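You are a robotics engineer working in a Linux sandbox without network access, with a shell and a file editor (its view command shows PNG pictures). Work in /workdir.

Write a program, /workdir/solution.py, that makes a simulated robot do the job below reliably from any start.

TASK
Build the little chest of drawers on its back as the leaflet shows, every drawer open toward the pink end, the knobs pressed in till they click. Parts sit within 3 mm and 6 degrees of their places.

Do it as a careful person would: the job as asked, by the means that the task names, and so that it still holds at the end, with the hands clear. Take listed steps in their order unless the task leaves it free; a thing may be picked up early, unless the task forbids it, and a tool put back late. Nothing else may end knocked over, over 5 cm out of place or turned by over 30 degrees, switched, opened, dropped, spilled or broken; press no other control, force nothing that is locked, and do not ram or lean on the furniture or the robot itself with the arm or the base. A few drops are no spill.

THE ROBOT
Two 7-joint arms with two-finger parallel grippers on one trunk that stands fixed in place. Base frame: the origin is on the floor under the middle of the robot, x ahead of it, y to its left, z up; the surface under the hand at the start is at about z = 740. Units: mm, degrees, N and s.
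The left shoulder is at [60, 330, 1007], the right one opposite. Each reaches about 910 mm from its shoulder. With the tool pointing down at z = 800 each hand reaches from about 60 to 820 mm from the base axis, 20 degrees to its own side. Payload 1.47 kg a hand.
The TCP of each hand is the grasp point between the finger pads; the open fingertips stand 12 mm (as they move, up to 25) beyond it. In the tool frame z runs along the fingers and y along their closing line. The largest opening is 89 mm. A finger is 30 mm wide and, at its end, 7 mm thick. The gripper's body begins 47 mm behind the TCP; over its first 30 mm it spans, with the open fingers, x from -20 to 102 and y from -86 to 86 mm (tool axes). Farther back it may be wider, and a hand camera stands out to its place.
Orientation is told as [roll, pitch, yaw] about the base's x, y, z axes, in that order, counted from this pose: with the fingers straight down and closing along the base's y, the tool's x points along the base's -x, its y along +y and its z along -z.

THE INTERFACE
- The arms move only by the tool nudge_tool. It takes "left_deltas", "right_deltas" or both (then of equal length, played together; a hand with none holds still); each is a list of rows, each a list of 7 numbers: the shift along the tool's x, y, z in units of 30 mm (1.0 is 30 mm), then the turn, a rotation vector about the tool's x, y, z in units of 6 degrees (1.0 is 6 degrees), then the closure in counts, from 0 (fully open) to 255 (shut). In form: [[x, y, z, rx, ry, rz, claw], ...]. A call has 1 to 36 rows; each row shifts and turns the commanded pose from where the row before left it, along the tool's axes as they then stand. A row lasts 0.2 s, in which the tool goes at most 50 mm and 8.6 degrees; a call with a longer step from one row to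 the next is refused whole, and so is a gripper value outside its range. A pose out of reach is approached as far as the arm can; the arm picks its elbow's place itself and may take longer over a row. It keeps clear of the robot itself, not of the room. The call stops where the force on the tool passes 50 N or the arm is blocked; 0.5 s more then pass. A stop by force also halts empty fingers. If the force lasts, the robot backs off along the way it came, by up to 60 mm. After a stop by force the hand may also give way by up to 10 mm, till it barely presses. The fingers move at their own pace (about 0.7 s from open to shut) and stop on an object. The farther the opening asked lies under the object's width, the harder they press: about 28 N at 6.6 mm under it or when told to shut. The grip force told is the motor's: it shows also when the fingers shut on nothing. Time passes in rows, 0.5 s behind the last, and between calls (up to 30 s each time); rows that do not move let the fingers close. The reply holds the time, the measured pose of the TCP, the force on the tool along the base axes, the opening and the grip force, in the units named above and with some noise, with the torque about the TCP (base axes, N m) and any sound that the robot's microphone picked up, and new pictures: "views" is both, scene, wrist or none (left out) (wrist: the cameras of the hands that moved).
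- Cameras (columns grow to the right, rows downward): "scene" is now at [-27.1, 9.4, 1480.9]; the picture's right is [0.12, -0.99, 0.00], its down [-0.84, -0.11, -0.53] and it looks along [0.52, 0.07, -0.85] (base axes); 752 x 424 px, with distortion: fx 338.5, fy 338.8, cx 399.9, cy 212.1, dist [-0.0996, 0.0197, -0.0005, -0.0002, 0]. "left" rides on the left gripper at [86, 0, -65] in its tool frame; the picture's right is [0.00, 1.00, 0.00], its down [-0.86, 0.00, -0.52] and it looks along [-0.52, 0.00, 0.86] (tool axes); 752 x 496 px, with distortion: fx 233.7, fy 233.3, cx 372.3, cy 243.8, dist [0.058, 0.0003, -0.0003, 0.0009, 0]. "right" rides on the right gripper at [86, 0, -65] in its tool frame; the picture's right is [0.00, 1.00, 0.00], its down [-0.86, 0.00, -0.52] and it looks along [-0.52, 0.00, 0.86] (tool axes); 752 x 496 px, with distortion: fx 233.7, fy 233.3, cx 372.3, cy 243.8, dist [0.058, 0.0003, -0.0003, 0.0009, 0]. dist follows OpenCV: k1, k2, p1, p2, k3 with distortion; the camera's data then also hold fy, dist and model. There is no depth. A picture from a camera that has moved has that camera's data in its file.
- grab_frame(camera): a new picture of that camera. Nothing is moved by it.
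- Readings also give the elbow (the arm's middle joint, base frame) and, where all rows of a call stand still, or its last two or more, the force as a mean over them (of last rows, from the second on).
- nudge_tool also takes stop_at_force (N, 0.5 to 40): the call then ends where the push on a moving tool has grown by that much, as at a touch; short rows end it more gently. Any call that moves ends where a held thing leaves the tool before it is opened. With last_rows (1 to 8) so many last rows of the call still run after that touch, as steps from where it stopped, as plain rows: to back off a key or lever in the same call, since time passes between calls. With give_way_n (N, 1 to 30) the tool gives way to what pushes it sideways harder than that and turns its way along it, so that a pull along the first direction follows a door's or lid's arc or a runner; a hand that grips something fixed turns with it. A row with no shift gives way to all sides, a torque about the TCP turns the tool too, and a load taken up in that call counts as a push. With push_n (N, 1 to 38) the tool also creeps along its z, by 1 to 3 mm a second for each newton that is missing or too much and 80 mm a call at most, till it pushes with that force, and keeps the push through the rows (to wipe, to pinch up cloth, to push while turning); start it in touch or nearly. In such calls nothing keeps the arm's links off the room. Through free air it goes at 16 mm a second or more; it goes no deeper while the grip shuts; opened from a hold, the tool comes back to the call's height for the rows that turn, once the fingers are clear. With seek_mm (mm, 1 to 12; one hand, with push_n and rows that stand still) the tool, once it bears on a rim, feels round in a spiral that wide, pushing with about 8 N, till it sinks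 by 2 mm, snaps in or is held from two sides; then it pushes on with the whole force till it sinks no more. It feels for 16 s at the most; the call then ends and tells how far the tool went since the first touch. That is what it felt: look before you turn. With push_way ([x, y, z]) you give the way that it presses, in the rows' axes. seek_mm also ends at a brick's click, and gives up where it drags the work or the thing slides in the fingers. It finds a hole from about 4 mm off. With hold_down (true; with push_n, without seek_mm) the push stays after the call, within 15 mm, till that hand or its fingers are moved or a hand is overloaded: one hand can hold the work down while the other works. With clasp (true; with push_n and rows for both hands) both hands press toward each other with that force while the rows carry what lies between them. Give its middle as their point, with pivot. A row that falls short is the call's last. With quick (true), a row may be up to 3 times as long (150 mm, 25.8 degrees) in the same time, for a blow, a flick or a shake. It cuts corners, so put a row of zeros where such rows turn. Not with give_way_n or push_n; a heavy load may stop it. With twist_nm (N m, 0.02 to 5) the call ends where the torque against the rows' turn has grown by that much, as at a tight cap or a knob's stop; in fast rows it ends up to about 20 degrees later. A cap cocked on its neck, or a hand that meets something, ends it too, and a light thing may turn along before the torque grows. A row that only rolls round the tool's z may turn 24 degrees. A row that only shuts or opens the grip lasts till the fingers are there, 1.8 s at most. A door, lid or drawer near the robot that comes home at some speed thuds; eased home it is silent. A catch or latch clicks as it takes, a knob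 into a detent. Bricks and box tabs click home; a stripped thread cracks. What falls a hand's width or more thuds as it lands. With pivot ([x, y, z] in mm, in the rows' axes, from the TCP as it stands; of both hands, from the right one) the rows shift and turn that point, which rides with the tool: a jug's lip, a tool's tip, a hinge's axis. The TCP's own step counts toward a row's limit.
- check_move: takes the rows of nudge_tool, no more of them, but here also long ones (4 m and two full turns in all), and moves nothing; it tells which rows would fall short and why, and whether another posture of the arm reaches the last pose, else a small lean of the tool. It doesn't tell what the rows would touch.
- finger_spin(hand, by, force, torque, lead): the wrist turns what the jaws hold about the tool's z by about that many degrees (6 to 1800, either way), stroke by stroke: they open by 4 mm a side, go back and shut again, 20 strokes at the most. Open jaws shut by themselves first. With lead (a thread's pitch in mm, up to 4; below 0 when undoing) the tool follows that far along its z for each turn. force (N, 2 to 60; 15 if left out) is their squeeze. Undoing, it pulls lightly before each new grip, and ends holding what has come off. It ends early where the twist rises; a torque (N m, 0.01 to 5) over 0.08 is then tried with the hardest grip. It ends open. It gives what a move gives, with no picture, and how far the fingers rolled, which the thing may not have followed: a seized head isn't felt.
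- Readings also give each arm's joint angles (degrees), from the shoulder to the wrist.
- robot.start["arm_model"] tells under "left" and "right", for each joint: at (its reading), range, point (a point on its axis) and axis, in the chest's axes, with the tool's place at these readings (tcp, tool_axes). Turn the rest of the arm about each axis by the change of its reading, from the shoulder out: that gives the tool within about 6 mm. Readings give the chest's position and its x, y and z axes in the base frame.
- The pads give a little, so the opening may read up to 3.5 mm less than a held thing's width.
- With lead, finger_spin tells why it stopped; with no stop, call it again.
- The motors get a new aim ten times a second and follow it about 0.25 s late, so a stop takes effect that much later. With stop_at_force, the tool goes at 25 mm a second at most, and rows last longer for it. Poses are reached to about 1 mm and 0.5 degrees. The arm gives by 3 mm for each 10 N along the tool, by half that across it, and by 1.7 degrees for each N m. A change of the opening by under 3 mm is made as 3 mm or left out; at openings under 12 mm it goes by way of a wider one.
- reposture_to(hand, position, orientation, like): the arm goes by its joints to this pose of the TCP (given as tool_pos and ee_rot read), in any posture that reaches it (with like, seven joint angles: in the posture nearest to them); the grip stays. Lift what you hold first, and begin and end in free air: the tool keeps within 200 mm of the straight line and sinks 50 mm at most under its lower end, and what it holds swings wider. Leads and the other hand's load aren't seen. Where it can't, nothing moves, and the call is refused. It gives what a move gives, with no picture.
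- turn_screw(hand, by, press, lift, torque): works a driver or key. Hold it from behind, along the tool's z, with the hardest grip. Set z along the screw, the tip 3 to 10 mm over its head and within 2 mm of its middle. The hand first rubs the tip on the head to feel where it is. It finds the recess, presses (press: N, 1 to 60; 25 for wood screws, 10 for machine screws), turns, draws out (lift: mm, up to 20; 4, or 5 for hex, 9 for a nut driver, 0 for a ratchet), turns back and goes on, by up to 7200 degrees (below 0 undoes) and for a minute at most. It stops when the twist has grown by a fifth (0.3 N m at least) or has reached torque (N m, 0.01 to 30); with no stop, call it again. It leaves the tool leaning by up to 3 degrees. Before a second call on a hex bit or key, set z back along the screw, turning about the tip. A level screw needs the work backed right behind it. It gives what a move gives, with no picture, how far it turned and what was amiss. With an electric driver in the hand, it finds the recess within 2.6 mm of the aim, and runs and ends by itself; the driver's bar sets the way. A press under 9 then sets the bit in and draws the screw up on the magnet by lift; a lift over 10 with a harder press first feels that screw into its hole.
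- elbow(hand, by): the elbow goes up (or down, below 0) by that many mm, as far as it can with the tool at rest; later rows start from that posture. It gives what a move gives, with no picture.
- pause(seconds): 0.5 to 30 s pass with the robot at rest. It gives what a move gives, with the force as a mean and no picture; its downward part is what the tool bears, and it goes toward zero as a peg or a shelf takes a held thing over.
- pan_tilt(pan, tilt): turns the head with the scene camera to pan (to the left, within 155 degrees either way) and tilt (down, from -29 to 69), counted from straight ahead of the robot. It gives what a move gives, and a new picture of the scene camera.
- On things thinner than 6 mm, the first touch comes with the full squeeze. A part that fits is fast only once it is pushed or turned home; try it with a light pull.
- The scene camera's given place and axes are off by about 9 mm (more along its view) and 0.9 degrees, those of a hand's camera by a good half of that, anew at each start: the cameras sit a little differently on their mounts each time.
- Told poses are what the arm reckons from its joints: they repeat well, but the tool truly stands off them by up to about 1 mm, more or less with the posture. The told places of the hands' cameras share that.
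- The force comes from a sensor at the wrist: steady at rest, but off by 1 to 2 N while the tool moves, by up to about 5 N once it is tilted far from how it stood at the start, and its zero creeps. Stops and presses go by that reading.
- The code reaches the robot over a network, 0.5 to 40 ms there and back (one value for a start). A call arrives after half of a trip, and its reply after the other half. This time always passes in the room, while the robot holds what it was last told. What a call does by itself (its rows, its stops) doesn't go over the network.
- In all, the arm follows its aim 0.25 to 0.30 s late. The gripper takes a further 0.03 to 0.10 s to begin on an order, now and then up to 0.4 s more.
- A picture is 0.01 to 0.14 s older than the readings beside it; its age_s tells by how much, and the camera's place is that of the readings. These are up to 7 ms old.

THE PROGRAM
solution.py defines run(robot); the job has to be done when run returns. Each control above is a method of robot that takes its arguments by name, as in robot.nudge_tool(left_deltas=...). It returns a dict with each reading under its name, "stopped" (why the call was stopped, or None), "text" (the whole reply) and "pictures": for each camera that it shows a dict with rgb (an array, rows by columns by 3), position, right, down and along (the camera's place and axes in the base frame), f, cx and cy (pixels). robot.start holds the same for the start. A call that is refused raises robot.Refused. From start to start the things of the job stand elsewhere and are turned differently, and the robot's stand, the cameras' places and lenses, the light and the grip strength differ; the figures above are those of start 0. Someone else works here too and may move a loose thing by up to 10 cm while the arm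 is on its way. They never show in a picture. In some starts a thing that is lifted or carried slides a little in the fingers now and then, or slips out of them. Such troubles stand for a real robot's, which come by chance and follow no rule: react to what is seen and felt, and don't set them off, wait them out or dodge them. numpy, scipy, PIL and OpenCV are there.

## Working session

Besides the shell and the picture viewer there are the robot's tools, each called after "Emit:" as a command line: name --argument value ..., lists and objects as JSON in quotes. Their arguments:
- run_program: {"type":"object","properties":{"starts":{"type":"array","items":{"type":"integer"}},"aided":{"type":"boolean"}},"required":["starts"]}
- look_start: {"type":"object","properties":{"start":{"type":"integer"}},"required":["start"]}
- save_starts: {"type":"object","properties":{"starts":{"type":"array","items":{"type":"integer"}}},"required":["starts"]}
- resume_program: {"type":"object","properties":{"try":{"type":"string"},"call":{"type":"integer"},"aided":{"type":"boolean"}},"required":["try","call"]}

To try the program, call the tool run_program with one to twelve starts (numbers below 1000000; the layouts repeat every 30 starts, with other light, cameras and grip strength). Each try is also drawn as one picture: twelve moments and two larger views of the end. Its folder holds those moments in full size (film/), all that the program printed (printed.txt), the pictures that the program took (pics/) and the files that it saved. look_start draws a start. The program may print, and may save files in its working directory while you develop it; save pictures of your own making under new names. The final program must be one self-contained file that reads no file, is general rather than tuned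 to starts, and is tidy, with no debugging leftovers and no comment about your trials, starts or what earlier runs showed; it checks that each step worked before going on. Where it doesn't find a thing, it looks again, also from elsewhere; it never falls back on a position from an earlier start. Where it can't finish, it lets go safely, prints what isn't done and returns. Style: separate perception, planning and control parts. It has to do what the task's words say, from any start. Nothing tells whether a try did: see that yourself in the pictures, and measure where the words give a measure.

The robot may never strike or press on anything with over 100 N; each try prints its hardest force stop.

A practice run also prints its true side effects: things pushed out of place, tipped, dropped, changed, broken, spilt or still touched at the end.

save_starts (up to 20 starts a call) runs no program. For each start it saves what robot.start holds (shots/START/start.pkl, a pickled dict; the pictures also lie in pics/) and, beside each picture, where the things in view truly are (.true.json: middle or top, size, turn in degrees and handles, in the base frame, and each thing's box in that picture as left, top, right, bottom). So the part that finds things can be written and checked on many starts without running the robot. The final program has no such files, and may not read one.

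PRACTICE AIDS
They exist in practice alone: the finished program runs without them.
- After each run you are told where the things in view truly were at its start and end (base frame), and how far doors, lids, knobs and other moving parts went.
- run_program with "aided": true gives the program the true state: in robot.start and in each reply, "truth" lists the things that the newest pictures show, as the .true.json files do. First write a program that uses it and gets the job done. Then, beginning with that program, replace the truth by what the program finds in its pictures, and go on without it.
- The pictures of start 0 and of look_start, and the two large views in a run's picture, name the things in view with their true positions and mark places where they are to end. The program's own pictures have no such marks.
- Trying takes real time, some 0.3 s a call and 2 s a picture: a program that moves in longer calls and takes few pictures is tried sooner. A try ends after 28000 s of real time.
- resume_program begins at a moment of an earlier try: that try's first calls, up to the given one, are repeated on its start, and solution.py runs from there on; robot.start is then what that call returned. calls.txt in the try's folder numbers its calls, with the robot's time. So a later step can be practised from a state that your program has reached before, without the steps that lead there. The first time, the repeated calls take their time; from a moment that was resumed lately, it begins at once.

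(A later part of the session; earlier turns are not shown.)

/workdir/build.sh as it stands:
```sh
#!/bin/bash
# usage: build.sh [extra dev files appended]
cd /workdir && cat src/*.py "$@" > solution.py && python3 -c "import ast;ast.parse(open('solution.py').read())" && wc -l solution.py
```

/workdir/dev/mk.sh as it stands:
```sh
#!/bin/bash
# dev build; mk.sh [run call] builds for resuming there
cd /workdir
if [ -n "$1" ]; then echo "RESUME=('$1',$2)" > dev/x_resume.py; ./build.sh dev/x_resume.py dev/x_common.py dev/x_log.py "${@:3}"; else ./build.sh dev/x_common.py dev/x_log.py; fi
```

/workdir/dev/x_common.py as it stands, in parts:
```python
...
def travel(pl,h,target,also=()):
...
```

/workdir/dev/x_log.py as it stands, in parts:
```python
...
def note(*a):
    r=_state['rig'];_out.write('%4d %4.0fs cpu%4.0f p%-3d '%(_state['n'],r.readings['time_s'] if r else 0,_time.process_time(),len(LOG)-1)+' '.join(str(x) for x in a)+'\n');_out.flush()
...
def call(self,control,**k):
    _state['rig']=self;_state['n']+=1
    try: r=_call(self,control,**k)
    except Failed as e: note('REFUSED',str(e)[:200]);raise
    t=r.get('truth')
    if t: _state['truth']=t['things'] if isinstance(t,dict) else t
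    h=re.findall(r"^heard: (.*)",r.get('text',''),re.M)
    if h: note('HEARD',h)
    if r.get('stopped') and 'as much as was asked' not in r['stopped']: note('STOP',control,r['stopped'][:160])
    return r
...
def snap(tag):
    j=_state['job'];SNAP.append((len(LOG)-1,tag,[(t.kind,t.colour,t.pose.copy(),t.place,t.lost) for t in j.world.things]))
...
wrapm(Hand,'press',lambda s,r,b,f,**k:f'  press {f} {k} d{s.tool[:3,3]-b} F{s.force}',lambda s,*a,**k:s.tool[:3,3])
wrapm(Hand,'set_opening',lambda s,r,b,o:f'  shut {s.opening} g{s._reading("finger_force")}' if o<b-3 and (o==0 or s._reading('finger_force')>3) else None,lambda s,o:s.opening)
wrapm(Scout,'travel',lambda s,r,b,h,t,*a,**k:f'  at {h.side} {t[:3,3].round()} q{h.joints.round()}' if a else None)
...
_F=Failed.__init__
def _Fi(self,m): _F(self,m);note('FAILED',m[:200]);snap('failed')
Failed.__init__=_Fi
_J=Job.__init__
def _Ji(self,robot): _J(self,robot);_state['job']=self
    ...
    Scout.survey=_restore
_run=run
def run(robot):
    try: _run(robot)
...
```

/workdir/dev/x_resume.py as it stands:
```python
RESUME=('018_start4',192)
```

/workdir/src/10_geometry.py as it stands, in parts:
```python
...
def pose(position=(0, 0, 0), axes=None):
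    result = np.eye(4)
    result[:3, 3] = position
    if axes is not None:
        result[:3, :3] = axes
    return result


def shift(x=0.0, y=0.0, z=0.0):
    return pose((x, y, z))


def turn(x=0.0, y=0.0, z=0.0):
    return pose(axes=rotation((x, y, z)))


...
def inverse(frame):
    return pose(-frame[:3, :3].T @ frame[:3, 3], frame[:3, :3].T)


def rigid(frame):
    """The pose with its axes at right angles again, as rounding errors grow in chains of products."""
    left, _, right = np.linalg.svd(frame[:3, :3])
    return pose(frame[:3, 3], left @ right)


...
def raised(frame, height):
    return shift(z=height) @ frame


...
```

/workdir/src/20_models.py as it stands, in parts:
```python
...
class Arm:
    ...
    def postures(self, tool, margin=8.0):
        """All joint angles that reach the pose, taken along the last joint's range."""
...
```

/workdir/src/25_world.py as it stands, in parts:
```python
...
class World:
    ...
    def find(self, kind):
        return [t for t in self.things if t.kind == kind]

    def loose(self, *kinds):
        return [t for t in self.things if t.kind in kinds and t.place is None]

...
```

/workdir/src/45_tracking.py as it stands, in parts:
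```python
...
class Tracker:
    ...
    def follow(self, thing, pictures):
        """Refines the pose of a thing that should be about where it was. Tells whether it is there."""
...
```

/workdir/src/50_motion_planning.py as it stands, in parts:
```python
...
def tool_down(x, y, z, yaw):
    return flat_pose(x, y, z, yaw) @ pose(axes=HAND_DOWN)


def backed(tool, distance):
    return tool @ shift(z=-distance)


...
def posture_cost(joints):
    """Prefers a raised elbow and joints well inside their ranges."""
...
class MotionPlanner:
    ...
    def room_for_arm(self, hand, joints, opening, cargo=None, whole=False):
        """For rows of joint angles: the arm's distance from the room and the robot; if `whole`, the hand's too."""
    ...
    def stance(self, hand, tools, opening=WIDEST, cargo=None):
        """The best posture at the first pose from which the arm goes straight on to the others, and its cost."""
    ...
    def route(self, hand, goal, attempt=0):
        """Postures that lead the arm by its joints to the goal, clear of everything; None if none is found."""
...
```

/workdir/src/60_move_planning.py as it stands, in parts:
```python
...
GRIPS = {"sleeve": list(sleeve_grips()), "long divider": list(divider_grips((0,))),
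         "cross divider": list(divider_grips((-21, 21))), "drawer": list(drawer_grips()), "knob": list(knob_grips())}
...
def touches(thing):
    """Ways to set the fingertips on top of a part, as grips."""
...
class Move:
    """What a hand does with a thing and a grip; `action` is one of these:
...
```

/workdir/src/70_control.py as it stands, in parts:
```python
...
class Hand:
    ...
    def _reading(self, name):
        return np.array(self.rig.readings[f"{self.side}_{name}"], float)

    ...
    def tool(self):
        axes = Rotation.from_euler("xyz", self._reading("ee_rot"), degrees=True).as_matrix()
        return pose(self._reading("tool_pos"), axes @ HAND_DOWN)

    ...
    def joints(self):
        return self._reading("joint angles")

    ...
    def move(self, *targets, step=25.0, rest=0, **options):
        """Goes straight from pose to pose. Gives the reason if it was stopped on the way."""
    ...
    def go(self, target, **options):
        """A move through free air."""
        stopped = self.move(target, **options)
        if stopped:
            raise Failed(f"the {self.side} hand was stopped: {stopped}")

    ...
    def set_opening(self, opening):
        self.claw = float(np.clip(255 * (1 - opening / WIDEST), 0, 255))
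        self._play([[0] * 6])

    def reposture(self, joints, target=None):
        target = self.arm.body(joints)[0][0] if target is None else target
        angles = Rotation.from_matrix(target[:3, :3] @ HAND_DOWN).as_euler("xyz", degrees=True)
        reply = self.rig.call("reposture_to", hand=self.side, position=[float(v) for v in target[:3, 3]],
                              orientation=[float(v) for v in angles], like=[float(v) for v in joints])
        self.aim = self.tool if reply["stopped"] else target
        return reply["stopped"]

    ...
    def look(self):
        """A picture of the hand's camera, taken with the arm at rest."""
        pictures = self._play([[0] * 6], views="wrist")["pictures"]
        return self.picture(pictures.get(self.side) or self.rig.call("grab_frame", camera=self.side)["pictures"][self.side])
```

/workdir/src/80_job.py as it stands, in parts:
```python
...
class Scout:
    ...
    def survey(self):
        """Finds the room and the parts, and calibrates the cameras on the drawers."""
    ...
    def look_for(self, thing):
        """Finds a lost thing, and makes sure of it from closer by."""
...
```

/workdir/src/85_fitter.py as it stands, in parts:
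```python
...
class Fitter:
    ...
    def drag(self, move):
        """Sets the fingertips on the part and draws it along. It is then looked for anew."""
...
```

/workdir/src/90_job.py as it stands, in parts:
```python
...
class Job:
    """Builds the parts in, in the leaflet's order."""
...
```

```bash
cd /workdir && tail -14 runs/018_start4/calls.txt; cat > dev/xe.py <<'EOF'

def _build(self):
    self.scout.survey();h,o=self.rig.hands;mo=self.scout.motion
    T=pose((542,13.4,903.4),np.array([[-1,0,0],[0,.7071,-.7071],[0,-.7071,-.7071]]));T=rigid(T)
    self.scout.travel(h,tool_down(450,150,1000,90))
    Q=h.arm.postures(T);Q=Q[np.argsort(posture_cost(Q))];seen=[]
    for q in Q:
        if all(np.abs(q-s).max()>45 for s in seen) and len(seen)<6 and mo.room_for_arm(h,q[None],60)[0]>15:
            seen.append(q);r=mo.route(h,q);note('EXP goal',q.round(),posture_cost(q[None]))
            for s in r or []:
                try: h.reposture(s);note('EXP ok',s.round(),h.joints.round())
                except Refused: note('EXP refused',s.round());break
            self.scout.travel(h,tool_down(450,150,1000,90))
    return False
Job.build=_build
EOF
dev/mk.sh 018_start4 192 dev/xe.py
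```

```text
280 623.3 s nudge_tool
281 624.1 s nudge_tool
282 625.7 s nudge_tool
283 626.5 s nudge_tool
284 627.3 s nudge_tool
285 628.5 s nudge_tool
286 630.0 s nudge_tool
287 631.6 s nudge_tool
288 632.9 s nudge_tool
289 635.5 s reposture_to
290 636.8 s reposture_to
291 637.6 s nudge_tool
292 638.7 s reposture_to
293 640.0 s reposture_to
2764 solution.py
```

Emit:
resume_program --try "018_start4" --call 192

```text
start 4: the program ran to its end; ended at 496 s after 33 calls; force stops 0; side effects: none; picture: runs/022_start4/film.png
truly, at the start (base frame, mm): gold chest back middle [512.0, 169.0, 748.0], turned 99.0 degrees; blue chest sleeve middle [428.0, 375.0, 770.0], turned -110.0 degrees; two-slot divider middle [589.0, 350.0, 776.0], turned -90.0 degrees; one-slot divider middle [626.0, 350.0, 776.0], turned -90.0 degrees; one-slot divider middle [662.0, 350.0, 776.0], turned -90.0 degrees; pink little drawer middle [409.0, 2.0, 770.0], turned -100.0 degrees; pink little drawer middle [520.0, -1.0, 770.0], turned -86.0 degrees; white little drawer middle [435.0, -73.0, 770.0], turned -90.0 degrees; white little drawer middle [500.0, -92.0, 770.0], turned -92.0 degrees; teal little drawer middle [437.0, -179.0, 770.0], turned 31.0 degrees; teal little drawer middle [550.0, -193.0, 770.0], turned 26.0 degrees; drawer knob middle [612.0, -68.0, 747.0], turned 156.0 degrees; drawer knob middle [645.0, 91.0, 747.0], turned -95.0 degrees; drawer knob middle [709.0, -151.0, 747.0], turned 41.0 degrees; drawer knob middle [723.0, -108.0, 747.0], turned 106.0 degrees; drawer knob middle [695.0, -57.0, 747.0], turned -107.0 degrees
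truly, at the end (base frame, mm): gold chest back middle [512.0, 169.0, 748.0], turned 99.0 degrees; blue chest sleeve middle [512.0, 169.0, 773.0], turned -81.0 degrees; two-slot divider middle [497.0, 371.0, 741.0], turned -94.0 degrees; one-slot divider middle [626.0, 350.0, 776.0], turned -90.0 degrees; one-slot divider middle [662.0, 350.0, 776.0], turned -90.0 degrees; pink little drawer middle [409.0, 2.0, 770.0], turned -100.0 degrees; pink little drawer middle [520.0, -1.0, 770.0], turned -86.0 degrees; white little drawer middle [435.0, -73.0, 770.0], turned -90.0 degrees; white little drawer middle [500.0, -92.0, 770.0], turned -92.0 degrees; teal little drawer middle [437.0, -179.0, 770.0], turned 31.0 degrees; teal little drawer middle [550.0, -193.0, 770.0], turned 26.0 degrees; drawer knob middle [612.0, -68.0, 747.0], turned 156.0 degrees; drawer knob middle [645.0, 91.0, 747.0], turned -95.0 degrees; drawer knob middle [709.0, -151.0, 747.0], turned 41.0 degrees; drawer knob middle [723.0, -108.0, 747.0], turned 106.0 degrees; red ring box middle [480.0, -295.0, 753.0], turned -84.0 degrees
Not built in: pink drawer, pink drawer, teal drawer, teal drawer, white drawer, white drawer, long divider, cross divider, cross divider, knob, knob, knob, knob, knob, knob
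```

```bash
cd /workdir && grep -E "EXP|lifted|FAIL|Error" runs/022_start4/dev.txt | cut -c23-150
```

```text
  EXP goal [  12.   43.    1.   80. -127.  -59.  -17.] [0.]
  EXP ok [ 19.  17.   0. 100. -64.   5. -41.] [ 20.  17.  -1. 100. -64.   4. -40.]
  EXP ok [  12.   43.    1.   80. -127.  -59.  -17.] [  13.   43.   -0.   80. -126.  -59.  -18.]
  EXP goal [ 41.  52. -45.  83. -96. -78. -28.] [1.4]
  EXP ok [ 31.  21. -21. 102. -48.  -5. -47.] [ 32.  21. -22. 102. -48.  -6. -47.]
  EXP ok [ 41.  52. -45.  83. -96. -78. -28.] [ 39.  51. -43.  83. -98. -77. -28.]
  EXP goal [-22.  68.  80.  77. 146. -52.  40.] [1.88]
  EXP ok [  3.  30.  38.  99.  73.   8. -12.] [  4.  30.  37.  99.  73.   8. -13.]
  EXP ok [-22.  68.  80.  77. 146. -52.  40.] [-22.  68.  80.  78. 147. -52.  40.]
  EXP goal [ 51.  20. -33. 114.  71.  57. 154.] [1.92]
  EXP ok [ 33.   1. -11. 119.  24.  64.   8.] [ 21.   1.   2. 119.  23.  64.   8.]
  EXP ok [ 42.  11. -22. 117.  47.  60.  81.] [ 42.  10. -22. 117.  48.  60.  81.]
  EXP ok [ 51.  20. -33. 114.  71.  57. 154.] [ 49.  20. -31. 114.  70.  56. 154.]
  EXP goal [  6.  18.  17. 116.  57.  44. 160.] [2.86]
  EXP ok [ 23.   0.   2. 119.  18.  60.  10.] [ 28.   0.  -3. 119.  18.  60.  10.]
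  EXP ok [ 14.   9.   9. 117.  38.  52.  85.] [ 17.   9.   7. 118.  38.  52.  85.]
  EXP ok [  6.  18.  17. 116.  57.  44. 160.] [  7.  18.  16. 116.  58.  44. 160.]
  EXP goal [ 83.  49. -80. 113.  96.  87. 151.] [3.03]
  EXP ok [ 42.  11. -25. 118.  32.  74.   7.] [ 41.  10. -24. 119.  32.  74.   7.]
  EXP ok [ 63.  30. -53. 116.  64.  81.  79.] [ 62.  29. -52. 116.  64.  80.  79.]
  EXP ok [ 83.  49. -80. 113.  96.  87. 151.] [ 82.  45. -77. 113.  93.  83. 151.]
```

```bash
cd /workdir && python3 - <<'EOF'
s=open('/workdir/dev/x_log.py').read()
s=s.replace("except Failed as e: note('REFUSED',str(e)[:200]);raise","except Failed as e: note('REFUSED',str(e)[25:90],k.get('hand') and self.readings[k['hand']+'_joint angles'],np.round(k.get('like',0)),np.round(k.get('position',0)),np.round(k.get('orientation',0)));raise")
s=s.replace("def _Fi(self,m): _F(self,m);note('FAILED',m[:200]);snap('failed')","def _Fi(self,m):\n    _F(self,m)\n    if not isinstance(self,Refused): note('FAILED',m[:200]);snap('failed')")
s=s.replace("_run=run\n","""_stage0=Job._stage
def _stage1(self,kind):
    if 'RESUME' in globals() and not self.world.loose(kind) and not _state.get('began'): return True
    _state['began']=True
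    return _stage0(self,kind) and kind!=globals().get('STOP_AFTER')
Job._stage=_stage1
_run=run
""")
open('/workdir/dev/x_log.py','w').write(s)
EOF
echo "STOP_AFTER='long divider'" > dev/xs.py; dev/mk.sh 018_start4 192 dev/xs.py
```

```text
2758 solution.py
```

Emit:
resume_program --try "018_start4" --call 192 --aided true

```text
start 4: the program ran to its end; ended at 693 s after 132 calls; force stops 0; side effects: chest upright is still touched; picture: runs/023_start4/film.png
truly, at the start (base frame, mm): gold chest back middle [512.0, 169.0, 748.0], turned 99.0 degrees; blue chest sleeve middle [428.0, 375.0, 770.0], turned -110.0 degrees; two-slot divider middle [589.0, 350.0, 776.0], turned -90.0 degrees; one-slot divider middle [626.0, 350.0, 776.0], turned -90.0 degrees; one-slot divider middle [662.0, 350.0, 776.0], turned -90.0 degrees; pink little drawer middle [409.0, 2.0, 770.0], turned -100.0 degrees; pink little drawer middle [520.0, -1.0, 770.0], turned -86.0 degrees; white little drawer middle [435.0, -73.0, 770.0], turned -90.0 degrees; white little drawer middle [500.0, -92.0, 770.0], turned -92.0 degrees; teal little drawer middle [437.0, -179.0, 770.0], turned 31.0 degrees; teal little drawer middle [550.0, -193.0, 770.0], turned 26.0 degrees; drawer knob middle [612.0, -68.0, 747.0], turned 156.0 degrees; drawer knob middle [645.0, 91.0, 747.0], turned -95.0 degrees; drawer knob middle [709.0, -151.0, 747.0], turned 41.0 degrees; drawer knob middle [723.0, -108.0, 747.0], turned 106.0 degrees; drawer knob middle [695.0, -57.0, 747.0], turned -107.0 degrees
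truly, at the end (base frame, mm): gold chest back middle [512.0, 169.0, 748.0], turned 99.0 degrees; blue chest sleeve middle [512.0, 169.0, 773.0], turned -81.0 degrees; two-slot divider middle [701.0, -47.0, 1106.0], turned -133.0 degrees; one-slot divider middle [626.0, 350.0, 776.0], turned -90.0 degrees; one-slot divider middle [662.0, 350.0, 776.0], turned -90.0 degrees; pink little drawer middle [400.0, 4.0, 770.0], turned -101.0 degrees; pink little drawer middle [523.0, -4.0, 770.0], turned -84.0 degrees; white little drawer middle [435.0, -75.0, 770.0], turned -91.0 degrees; white little drawer middle [500.0, -92.0, 770.0], turned -92.0 degrees; teal little drawer middle [437.0, -179.0, 770.0], turned 31.0 degrees; teal little drawer middle [550.0, -193.0, 770.0], turned 26.0 degrees; drawer knob middle [612.0, -68.0, 747.0], turned 156.0 degrees; drawer knob middle [645.0, 91.0, 747.0], turned -95.0 degrees; drawer knob middle [709.0, -151.0, 747.0], turned 41.0 degrees; drawer knob middle [723.0, -108.0, 747.0], turned 106.0 degrees; drawer knob middle [695.0, -57.0, 747.0], turned -107.0 degrees
The hands may not be clear: the left arm has no free way
Not built in: pink drawer, pink drawer, teal drawer, teal drawer, white drawer, white drawer, long divider, cross divider, cross divider, knob, knob, knob, knob, knob, knob
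```

```bash
cd /workdir && cat runs/023_start4/dev.txt | grep -v "follow cross" | cut -c1-220 | head -60
```

```text
 192  418s cpu   3 p-1  STATE 192
 192  418s cpu   4 p-1  PLAN hand over long divider [497.06 370.79 741.5 ] left g20 c10.0 spot [502.    21.21 868.79] HANDOVER g0
 194  427s cpu   4 p-1    at left [500. 411. 820.] q[ -10.    9.   -0.  132.    0.   38. -104.]
 196  429s cpu   4 p0   follow long divider True m0.82 d0.6/0.0 terr [ 0.65 -0.18  0.5 ] 0.4 
 198  431s cpu   4 p1   follow long divider True m0.83 d0.4/0.1 terr [0.44 0.14 0.5 ] 0.3 
 200  433s cpu   4 p1     guard 4 free err[ 0.28 -0.15  0.04 -0.3   0.02  0.09] F[-0.4 -0.1  0. ]
 202  436s cpu   4 p1     shut 60.0 g16.6
 205  442s cpu   4 p1     at left [462.  13. 903.] q[ 17.   5.  10. 131.  66.  42. -24.]
 206  442s cpu   4 p2   held long divider d[ 0.05 -0.08  0.13 -0.08 -0.19  0.17] terr [ 0.23  0.67 -0.1 ] -0.2
 209  448s cpu   5 p2   STOP reposture_to stopped (left hand): the held thing left the tool; the commanded pose is now the measured one
 209  448s cpu   5 p2   FAILED the right arm was stopped on its way: stopped (left hand): the held thing left the tool; the commanded pose is now the measured one
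 210  448s cpu   5 p2   STATE 210
 220  465s cpu   9 p5   follow long divider False m0.22 d0.0/0.0 terr [-158. -560.  -26.] 77.0 
 220  465s cpu  15 p5   anyhow long divider True [507.07 -22.64 800.98] up[-0.  1. -0.] terr [ 0.07 -0.64 -1.02] 0.2 P[3, 4, 5] near[502.  -0. 889.] [0.89, 0.87, 0.54, 0.42, 0.49, 0.04, 0.19, 0.3]
 226  486s cpu  26 p7   anyhow long divider True [507.17 -22.54 800.97] up[-0.  1. -0.] terr [ 0.17 -0.54 -1.03] 0.2 P[6, 7, 3, 4] near[507. -23. 801.] [0.86, 0.46, 0.46, 0.46, 0.46, 0.86, 0.43, 0.21]
 226  486s cpu  26 p7   follow pink drawer True m0.85 d0.5/0.9 terr [-0.43  0.03 -0.  ] 0.2 {0.037}
 226  486s cpu  27 p7   follow pink drawer True m0.90 d60.0/180.0 terr [-0.31  0.07 -0.  ] -179.2 
 226  486s cpu  27 p7   follow white drawer True m0.88 d0.3/0.0 terr [ 0.   -0.16 -0.  ] 0.3 {0.127, 0.034}
 226  486s cpu  27 p7   follow white drawer True m0.87 d1.2/0.9 terr [-0.33 -0.45 -0.  ] 0.5 {0.085}
 226  486s cpu  27 p7   follow knob True m0.74 d0.3/0.0 terr [-23.86  47.94   0.  ] 6.0 
 226  486s cpu  27 p7   follow knob True m0.70 d0.6/0.0 terr [ 0.04 -0.02  0.  ] 0.0 
 226  486s cpu  27 p7   STATE 226
 226  486s cpu  28 p7   PLAN none
 226  486s cpu  29 p7   PLAN none
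 226  486s cpu  29 p7   FAILED no hand can bring the long divider to its place
 226  486s cpu  29 p7   STATE 226
 234  512s cpu  32 p10  follow long divider False m0.41 d0.0/0.0 terr [ 140.11 -464.05  -26.  ] 75.0 
 234  512s cpu  37 p10  anyhow long divider True [507.05 -22.58 800.98] up[-0.  1. -0.] terr [ 0.05 -0.58 -1.02] 0.2 P[8, 9, 10] near[507. -23. 801.] [0.91, 0.58, 0.53, 0.4, 0.39, 0.41, 0.41]
 240  531s cpu  42 p12  follow long divider False m0.36 d0.0/0.0 terr [ 253. -556.  -26.] 77.0 
 240  531s cpu  49 p12  anyhow long divider True [507.1  -22.47 800.81] up[-0.  1. -0.] terr [ 0.1  -0.47 -1.19] 0.2 P[11, 12, 8, 9] near[507. -23. 801.] [0.87, 0.86, 0.87, 0.44, 0.48, 0.42, 0.34]
 240  531s cpu  49 p12  follow pink drawer True m0.90 d0.2/0.3 terr [-0.41  0.27 -0.  ] -0.1 {0.037}
 240  531s cpu  49 p12  follow pink drawer True m0.92 d0.3/0.5 terr [-0.53  0.26 -0.  ] -179.6 
 240  531s cpu  49 p12  follow white drawer True m0.87 d0.1/0.2 terr [-0.07 -0.09 -0.  ] 0.1 {0.1, 0.034}
 240  531s cpu  49 p12  follow white drawer True m0.87 d0.1/0.2 terr [-0.38 -0.33 -0.  ] 0.7 {0.071}
 240  531s cpu  50 p12  follow knob True m0.75 d0.3/2.0 terr [-24.16  47.94   0.  ] 4.0 
 240  531s cpu  50 p12  follow knob True m0.70 d0.4/0.0 terr [-0.26  0.28  0.  ] 0.0 
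 240  531s cpu  50 p12  STATE 240
 240  531s cpu  51 p12  PLAN none
 240  531s cpu  52 p12  PLAN none
 240  531s cpu  52 p12  FAILED no hand can bring the long divider to its place
 240  531s cpu  52 p12  STATE 240
 248  557s cpu  56 p15  follow long divider False m0.20 d0.0/0.0 terr [-155.97 -570.05  -26.  ] 79.0 
 248  557s cpu  61 p15  anyhow long divider True [507.03 -22.7  801.14] up[-0.  1. -0.] terr [ 0.03 -0.7  -0.86] 0.2 P[13, 14, 15] near[507. -22. 801.] [0.89, 0.59, 0.49, 0.42, 0.68, 0.38, 0.39]
 254  578s cpu  73 p17  anyhow long divider True [507.15 -22.46 801.13] up[-0.  1. -0.] terr [ 0.15 -0.46 -0.87] 0.2 P[16, 17, 13, 14] near[507. -23. 801.] [0.86, 0.86, 0.48, 0.37, 0.47, 0.86, 0.41, 0.35]
 254  578s cpu  73 p17  follow pink drawer True m0.88 d0.2/0.1 terr [-0.35  0.1  -0.  ] -0.2 {0.034}
 254  578s cpu  73 p17  follow pink drawer True m0.93 d0.3/0.1 terr [-0.53 -0.   -0.  ] -179.5 
 254  578s cpu  73 p17  follow white drawer True m0.87 d0.1/0.0 terr [-0.01 -0.06 -0.  ] 0.1 {0.091, 0.032}
 254  578s cpu  73 p17  follow white drawer True m0.85 d0.1/0.1 terr [-0.33 -0.22 -0.  ] 0.6 {0.08}
 254  578s cpu  74 p17  follow knob True m0.76 d0.0/0.0 terr [-24.16  47.94   0.  ] 4.0 
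 254  578s cpu  74 p17  follow knob True m0.70 d0.3/0.0 terr [0.04 0.28 0.  ] 0.0 
 254  578s cpu  74 p17  STATE 254
 254  578s cpu  74 p17  PLAN hand over long divider [507.15 -22.46 801.13] left g18 c14.0 spot [502.    21.21 868.79] HANDOVER g0
 257  597s cpu  74 p17    at left [546. -13. 880.] q[36. 29. -1. 92.  0. 59. 48.]
 259  598s cpu  74 p18  follow long divider True m0.86 d0.7/0.0 terr [ 0.45  0.14 -0.87] 0.2 
 261  601s cpu  75 p19  follow long divider True m0.98 d0.7/0.0 terr [-0.2   0.25 -0.87] 0.2 
 263  603s cpu  75 p19    guard 4 free err[ 0.32 -0.15 -0.83  0.29  0.09  0.02] F[-0.5  0.3  0.7]
 265  605s cpu  75 p19    shut 60.0 g17.8
 268  610s cpu  75 p19    at left [542.  13. 903.] q[ 18.  17.   4. 115.  61.  47. -22.]
 269  611s cpu  75 p19  STOP nudge_tool stopped in row 1 (left hand): the held thing left the tool; the commanded pose is now the measured one
 269  611s cpu  75 p20  FAILED the long divider slipped out
```

```bash
cd /workdir && cat runs/023_start4/dev.txt | grep -v "follow " | cut -c1-250 | tail -n +32
```

```text
 268  610s cpu  75 p19    at left [542.  13. 903.] q[ 18.  17.   4. 115.  61.  47. -22.]
 269  611s cpu  75 p19  STOP nudge_tool stopped in row 1 (left hand): the held thing left the tool; the commanded pose is now the measured one
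 269  611s cpu  75 p20  FAILED the long divider slipped out
 269  611s cpu  75 p20  STATE 269
 278  626s cpu  85 p23  anyhow long divider True [455.46  24.08 741.5 ] up[ 0. -1.  0.] terr [-0.54  0.08  0.5 ] 0.2 P[21, 22, 23] near[500.  -1. 890.] [0.91, 0.91, 0.87, 0.64, 0.44, 0.04, 0.9, 0.9]
 286  650s cpu  97 p25  anyhow long divider True [455.82  24.38 741.5 ] up[-0. -1.  0.] terr [-0.18  0.38  0.5 ] 0.2 P[24, 25, 21, 22] near[455.  24. 742.] [0.92, 0.53, 0.58, 0.38, 0.54, 0.91, 0.91, 0.91]
 286  650s cpu  98 p25  STATE 286
 286  650s cpu  99 p25  PLAN hand over long divider [455.82  24.38 741.5 ] left g26 c10.0 spot [502.    21.21 868.79] HANDOVER g0
 288  666s cpu  99 p25    at left [461.  64. 820.] q[ 34.  14.   0. 125.  -0.  40. 117.]
 294  673s cpu  99 p27    guard 4 free err[-0.1  -0.43  0.44 -0.01 -0.1   0.13] F[-0.5  0.2  0.6]
 296  675s cpu  99 p27    shut 60.0 g16.6
 300  681s cpu  99 p27  REFUSED  it found no way there; nothing moved [25.2, 18.6, -1.5, 115.0, -58.1, -2.1, 43.0] [  14.   28.    0.  107. -119.  -52.  -29.] [462.  13. 903.] [-45.   0.   0.]
 301  681s cpu  99 p27  REFUSED  it found no way there; nothing moved [25.2, 18.6, -1.5, 115.0, -58.1, -2.1, 43.0] [  30.   21.  -12.  100. -110.  -32.   35.] [ 570.  -33. 1003.] [-47.  24.  57.]
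 303  682s cpu  99 p27  REFUSED  it found no way there; nothing moved [11.2, 12.7, 16.5, 115.6, -38.4, 5.8, 22.5] [  18.   24.   -4.  102. -123.  -57.  -19.] [462.  13. 963.] [-45.   0.   0.]
 303  682s cpu  99 p27  FAILED the left arm has no free way
 304  683s cpu  99 p27    shut 60.0 g15.6
 304  683s cpu  99 p27  PLAN hand over long divider [622.24  14.51 970.54] left g26 c7.0 spot [502.    21.21 868.79] HANDOVER g0
 305  683s cpu  99 p27  REFUSED  it found no way there; nothing moved [11.3, 12.7, 16.4, 115.6, -38.5, 5.7, 22.7] [  14.   28.    0.  107. -119.  -52.  -29.] [462.  13. 903.] [-45.   0.   0.]
 306  683s cpu  99 p27  REFUSED  it found no way there; nothing moved [11.3, 12.7, 16.4, 115.6, -38.5, 5.7, 22.7] [  27.   19.   -8.   96. -110.  -28.   36.] [ 593.  -42. 1056.] [-55.  23.  57.]
 308  684s cpu  99 p27  REFUSED  it found no way there; nothing moved [5.5, 8.2, 24.6, 112.3, -24.3, 13.7, 10.0] [  18.   24.   -4.  102. -123.  -57.  -19.] [462.  13. 963.] [-45.   0.   0.]
 308  684s cpu  99 p27  FAILED the left arm has no free way
 309  685s cpu  99 p27    shut 60.0 g15.9
 309  685s cpu  99 p27  PLAN hand over long divider [ 622.17   13.98 1030.64] left g26 c7.0 spot [502.    21.21 868.79] HANDOVER g0
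 310  685s cpu  99 p27  REFUSED  it found no way there; nothing moved [5.6, 8.2, 24.6, 112.4, -24.4, 13.6, 10.1] [  14.   28.    0.  107. -119.  -52.  -29.] [462.  13. 903.] [-45.   0.   0.]
 312  687s cpu  99 p27  REFUSED  it found no way there; nothing moved [-34.0, 24.1, 66.9, 111.2, -57.0, -0.6, -33.9] [  14.   28.    0.  107. -119.  -52.  -29.] [462.  13. 903.] [-45.   0.   0.]
 314  688s cpu 100 p27  REFUSED  it found no way there; nothing moved [-43.1, 28.0, 82.6, 106.8, -50.9, 10.7, -42.1] [  18.   24.   -4.  102. -123.  -57.  -19.] [462.  13. 963.] [-45.   0.   0.]
 314  688s cpu 100 p27  FAILED the left arm has no free way
 315  689s cpu 100 p27    shut 60.0 g16.3
 315  689s cpu 100 p27  PLAN hand over long divider [ 648.77  -21.75 1140.22] left g26 c7.0 spot [502.    21.21 868.79] HANDOVER g0
 316  689s cpu 100 p27  REFUSED  it found no way there; nothing moved [-43.0, 28.0, 82.5, 106.9, -50.9, 10.6, -42.0] [  14.   28.    0.  107. -119.  -52.  -29.] [462.  13. 903.] [-45.   0.   0.]
 317  689s cpu 100 p27  REFUSED  it found no way there; nothing moved [-43.0, 28.0, 82.5, 106.9, -50.9, 10.6, -42.0] [   2.   22.   23.   91. -112.  -29.    3.] [ 590.  -65. 1098.] [-65.   3.  34.]
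 319  690s cpu 100 p27  REFUSED  it found no way there; nothing moved [-44.9, 29.9, 90.3, 100.0, -46.3, 20.6, -47.3] [  18.   24.   -4.  102. -123.  -57.  -19.] [462.  13. 963.] [-45.   0.   0.]
 319  690s cpu 100 p27  FAILED the left arm has no free way
 320  691s cpu 100 p27    shut 60.0 g15.1
 322  693s cpu 100 p27  REFUSED  it found no way there; nothing moved [-5.5, 25.9, 34.2, 92.5, -91.1, -9.2, -14.9] [  30.   23.  -17.   85. -137.  -37.   17.] [ 612.   36. 1024.] [-44. -15.  33.]
 323  693s cpu 100 p27  REFUSED  it found no way there; nothing moved [-5.5, 25.9, 34.2, 92.5, -91.1, -9.2, -14.9] [  31.   21.  -24.   88. -140.  -46.    6.] [ 583.   97. 1006.] [-33. -17.  21.]
 324  693s cpu 100 p27  REFUSED  it found no way there; nothing moved [-5.5, 25.9, 34.2, 92.5, -91.1, -9.2, -14.9] [  31.   21.  -24.   88. -140.  -46.    6.] [ 583.   97. 1006.] [-33. -17.  21.]
 324  693s cpu 100 p27  FAILED the left arm has no free way
 324  693s cpu 100 p27  END ['pink drawer', 'pink drawer', 'teal drawer', 'teal drawer', 'white drawer', 'white drawer', 'long divider', 'cross divider', 'cross divider', 'knob', 'knob', 'knob', 'knob', 'knob', 'knob']
```

View /workdir/runs/023_start4/film.png

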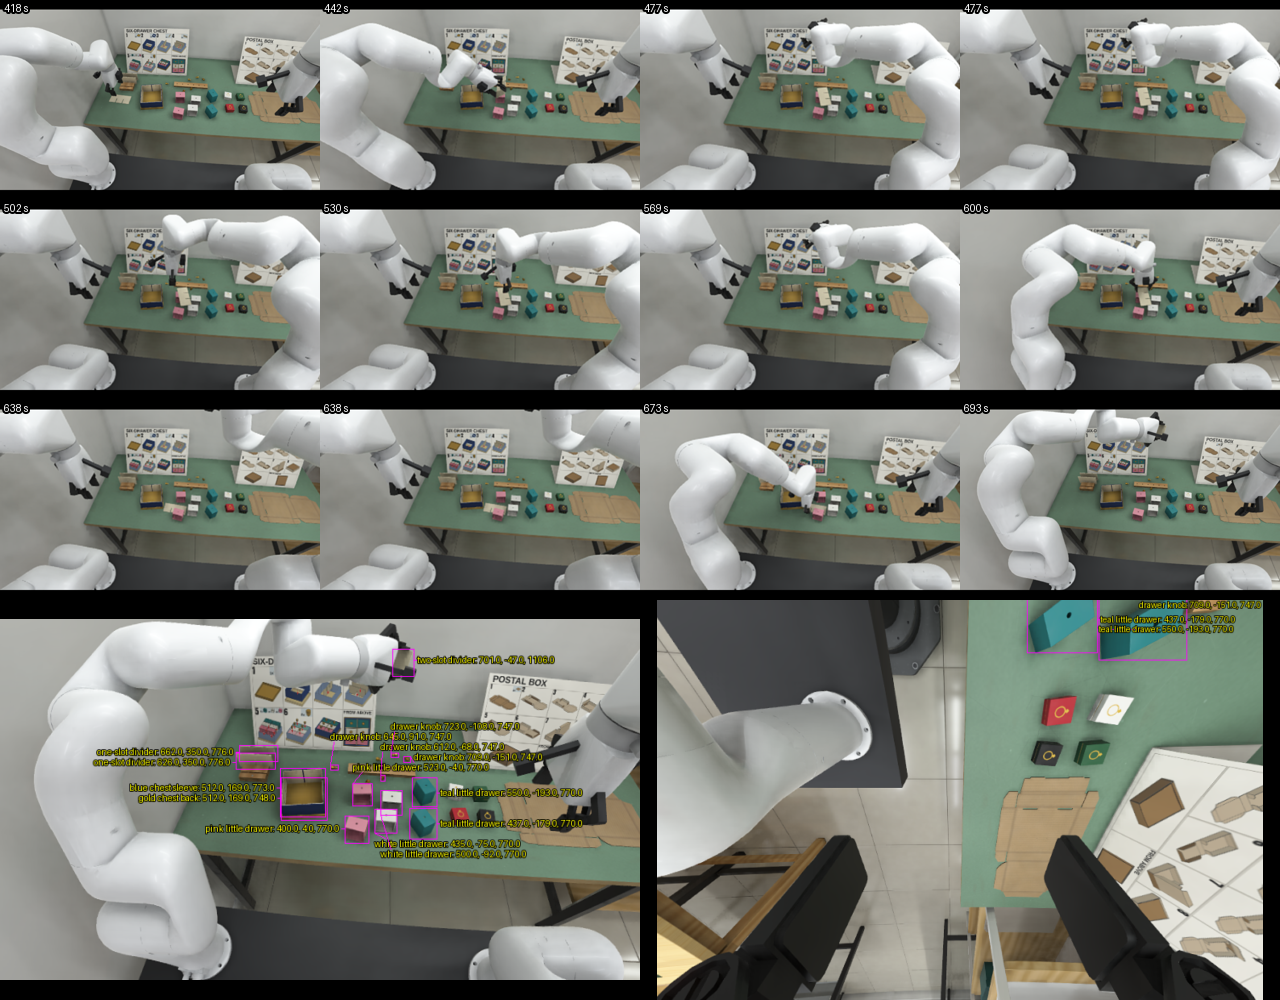

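```bash
cd /workdir
cat > dev/xe.py <<'EOF'

def _build(self):
    self.scout.survey();t=self.world.find('long divider')[0];h=self.rig.hands[0]
    g0=next(touches(t));self.fitter.drag(Move('drag',0,t,h,g0,spot=shift(-55,0,0)@t.pose));self.scout.look_for(t)
    g=min((g for g in GRIPS['long divider'] if g.bears and (t.pose@g.tool)[2,2]<-.9),key=lambda g:self.scout.motion.stance(h,[t.pose@g.tool])[1])
    self.scout.travel(h,backed(t.pose@g.tool,60),[t.pose@g.tool])
    s0=np.sign((inverse(g.tool)@pose(t.shape.middle))[0,3])
    for rep in range(2):
      for off,tilt,sq in [(40,0,53),(0,0,53),(40,30,53),(0,30,53),(40,0,58),(0,0,58),(40,0,0)]:
        G=g.tool@shift(x=s0*(40-off))
        h.set_opening(66);h.go(backed(t.pose@G,45),step=10)
        if not self.scout.tracker.follow(t,[h.look()]):
            t.lost=True;self.scout.look_for(t);self.scout.travel(h,backed(t.pose@G,60),[t.pose@G]);continue
        T=t.pose@G;h.go(backed(T,6),step=10,rest=1)
        h.move(T,step=3,stop_at_force=4);h.go(backed(T,-4),step=2);h.set_opening(sq)
        s='EXP off%s tilt%s sq%s open %.1f grip %s:'%(off,tilt,sq,h.opening,h._reading('finger_force'))
        h.move(raised(T,12+tilt*.8),step=4)
        if tilt: h.move(h.aim@turn(x=tilt))
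        for k in range(8):
            self.rig.call('pause',seconds=4);s+=' %.1f/%.0f'%(h.opening,h._reading('finger_force'))
            if h.opening<59: h.aim=h.tool;break
        else: h.move(raised(T,12+tilt*.8));h.move(raised(T,1),step=3)
        note(s);h.set_opening(70)
    return False
Job.build=_build
EOF
dev/mk.sh 018_start4 192 dev/xe.py
```

```text
2782 solution.py
```

Emit:
resume_program --try "018_start4" --call 192

```text
start 4: the program ran to its end; ended at 625 s after 83 calls; force stops 0; side effects: none; picture: runs/024_start4/film.png
truly, at the start (base frame, mm): gold chest back middle [512.0, 169.0, 748.0], turned 99.0 degrees; blue chest sleeve middle [428.0, 375.0, 770.0], turned -110.0 degrees; two-slot divider middle [589.0, 350.0, 776.0], turned -90.0 degrees; one-slot divider middle [626.0, 350.0, 776.0], turned -90.0 degrees; one-slot divider middle [662.0, 350.0, 776.0], turned -90.0 degrees; pink little drawer middle [409.0, 2.0, 770.0], turned -100.0 degrees; pink little drawer middle [520.0, -1.0, 770.0], turned -86.0 degrees; white little drawer middle [435.0, -73.0, 770.0], turned -90.0 degrees; white little drawer middle [500.0, -92.0, 770.0], turned -92.0 degrees; teal little drawer middle [437.0, -179.0, 770.0], turned 31.0 degrees; teal little drawer middle [550.0, -193.0, 770.0], turned 26.0 degrees; drawer knob middle [612.0, -68.0, 747.0], turned 156.0 degrees; drawer knob middle [645.0, 91.0, 747.0], turned -95.0 degrees; drawer knob middle [709.0, -151.0, 747.0], turned 41.0 degrees; drawer knob middle [723.0, -108.0, 747.0], turned 106.0 degrees; drawer knob middle [695.0, -57.0, 747.0], turned -107.0 degrees
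truly, at the end (base frame, mm): gold chest back middle [512.0, 169.0, 748.0], turned 99.0 degrees; blue chest sleeve middle [512.0, 169.0, 773.0], turned -81.0 degrees; two-slot divider middle [438.0, 367.0, 741.0], turned -89.0 degrees; one-slot divider middle [626.0, 350.0, 776.0], turned -90.0 degrees; one-slot divider middle [662.0, 350.0, 776.0], turned -90.0 degrees; pink little drawer middle [409.0, 2.0, 770.0], turned -100.0 degrees; pink little drawer middle [520.0, -1.0, 770.0], turned -86.0 degrees; white little drawer middle [435.0, -73.0, 770.0], turned -90.0 degrees; white little drawer middle [500.0, -92.0, 770.0], turned -92.0 degrees; teal little drawer middle [437.0, -179.0, 770.0], turned 31.0 degrees; teal little drawer middle [550.0, -193.0, 770.0], turned 26.0 degrees; drawer knob middle [612.0, -68.0, 747.0], turned 156.0 degrees; drawer knob middle [645.0, 91.0, 747.0], turned -95.0 degrees; drawer knob middle [709.0, -151.0, 747.0], turned 41.0 degrees; drawer knob middle [723.0, -108.0, 747.0], turned 106.0 degrees; red ring box middle [480.0, -295.0, 753.0], turned -84.0 degrees
Stopped: the left hand was stopped: stopped in row 2 (left hand): the arm was blocked (forearm on something outside); the commanded pose is now the measured one
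Not built in: pink drawer, pink drawer, teal drawer, teal drawer, white drawer, white drawer, long divider, cross divider, cross divider, knob, knob, knob, knob, knob, knob
```

```bash
cd /workdir && grep -E "EXP|lifted|FAIL|Error" runs/024_start4/dev.txt | cut -c23-170
```

```text
  EXP off40 tilt0 sq53 open 60.0 grip 16.6: 60.0/16 60.0/16 60.0/16 60.0/16 60.0/16 53.2/0
  EXP off0 tilt0 sq53 open 60.0 grip 18.3: 60.0/19 60.0/19 60.0/18 60.0/19 60.0/18 60.0/19 60.0/19 60.0/18
  EXP off40 tilt30 sq53 open 60.0 grip 16.5: 60.0/16 60.0/16 60.0/16 53.2/0
  FAILED the left hand was stopped: stopped in row 2 (left hand): the arm was blocked (forearm on something outside); the commanded pose is now the 
```

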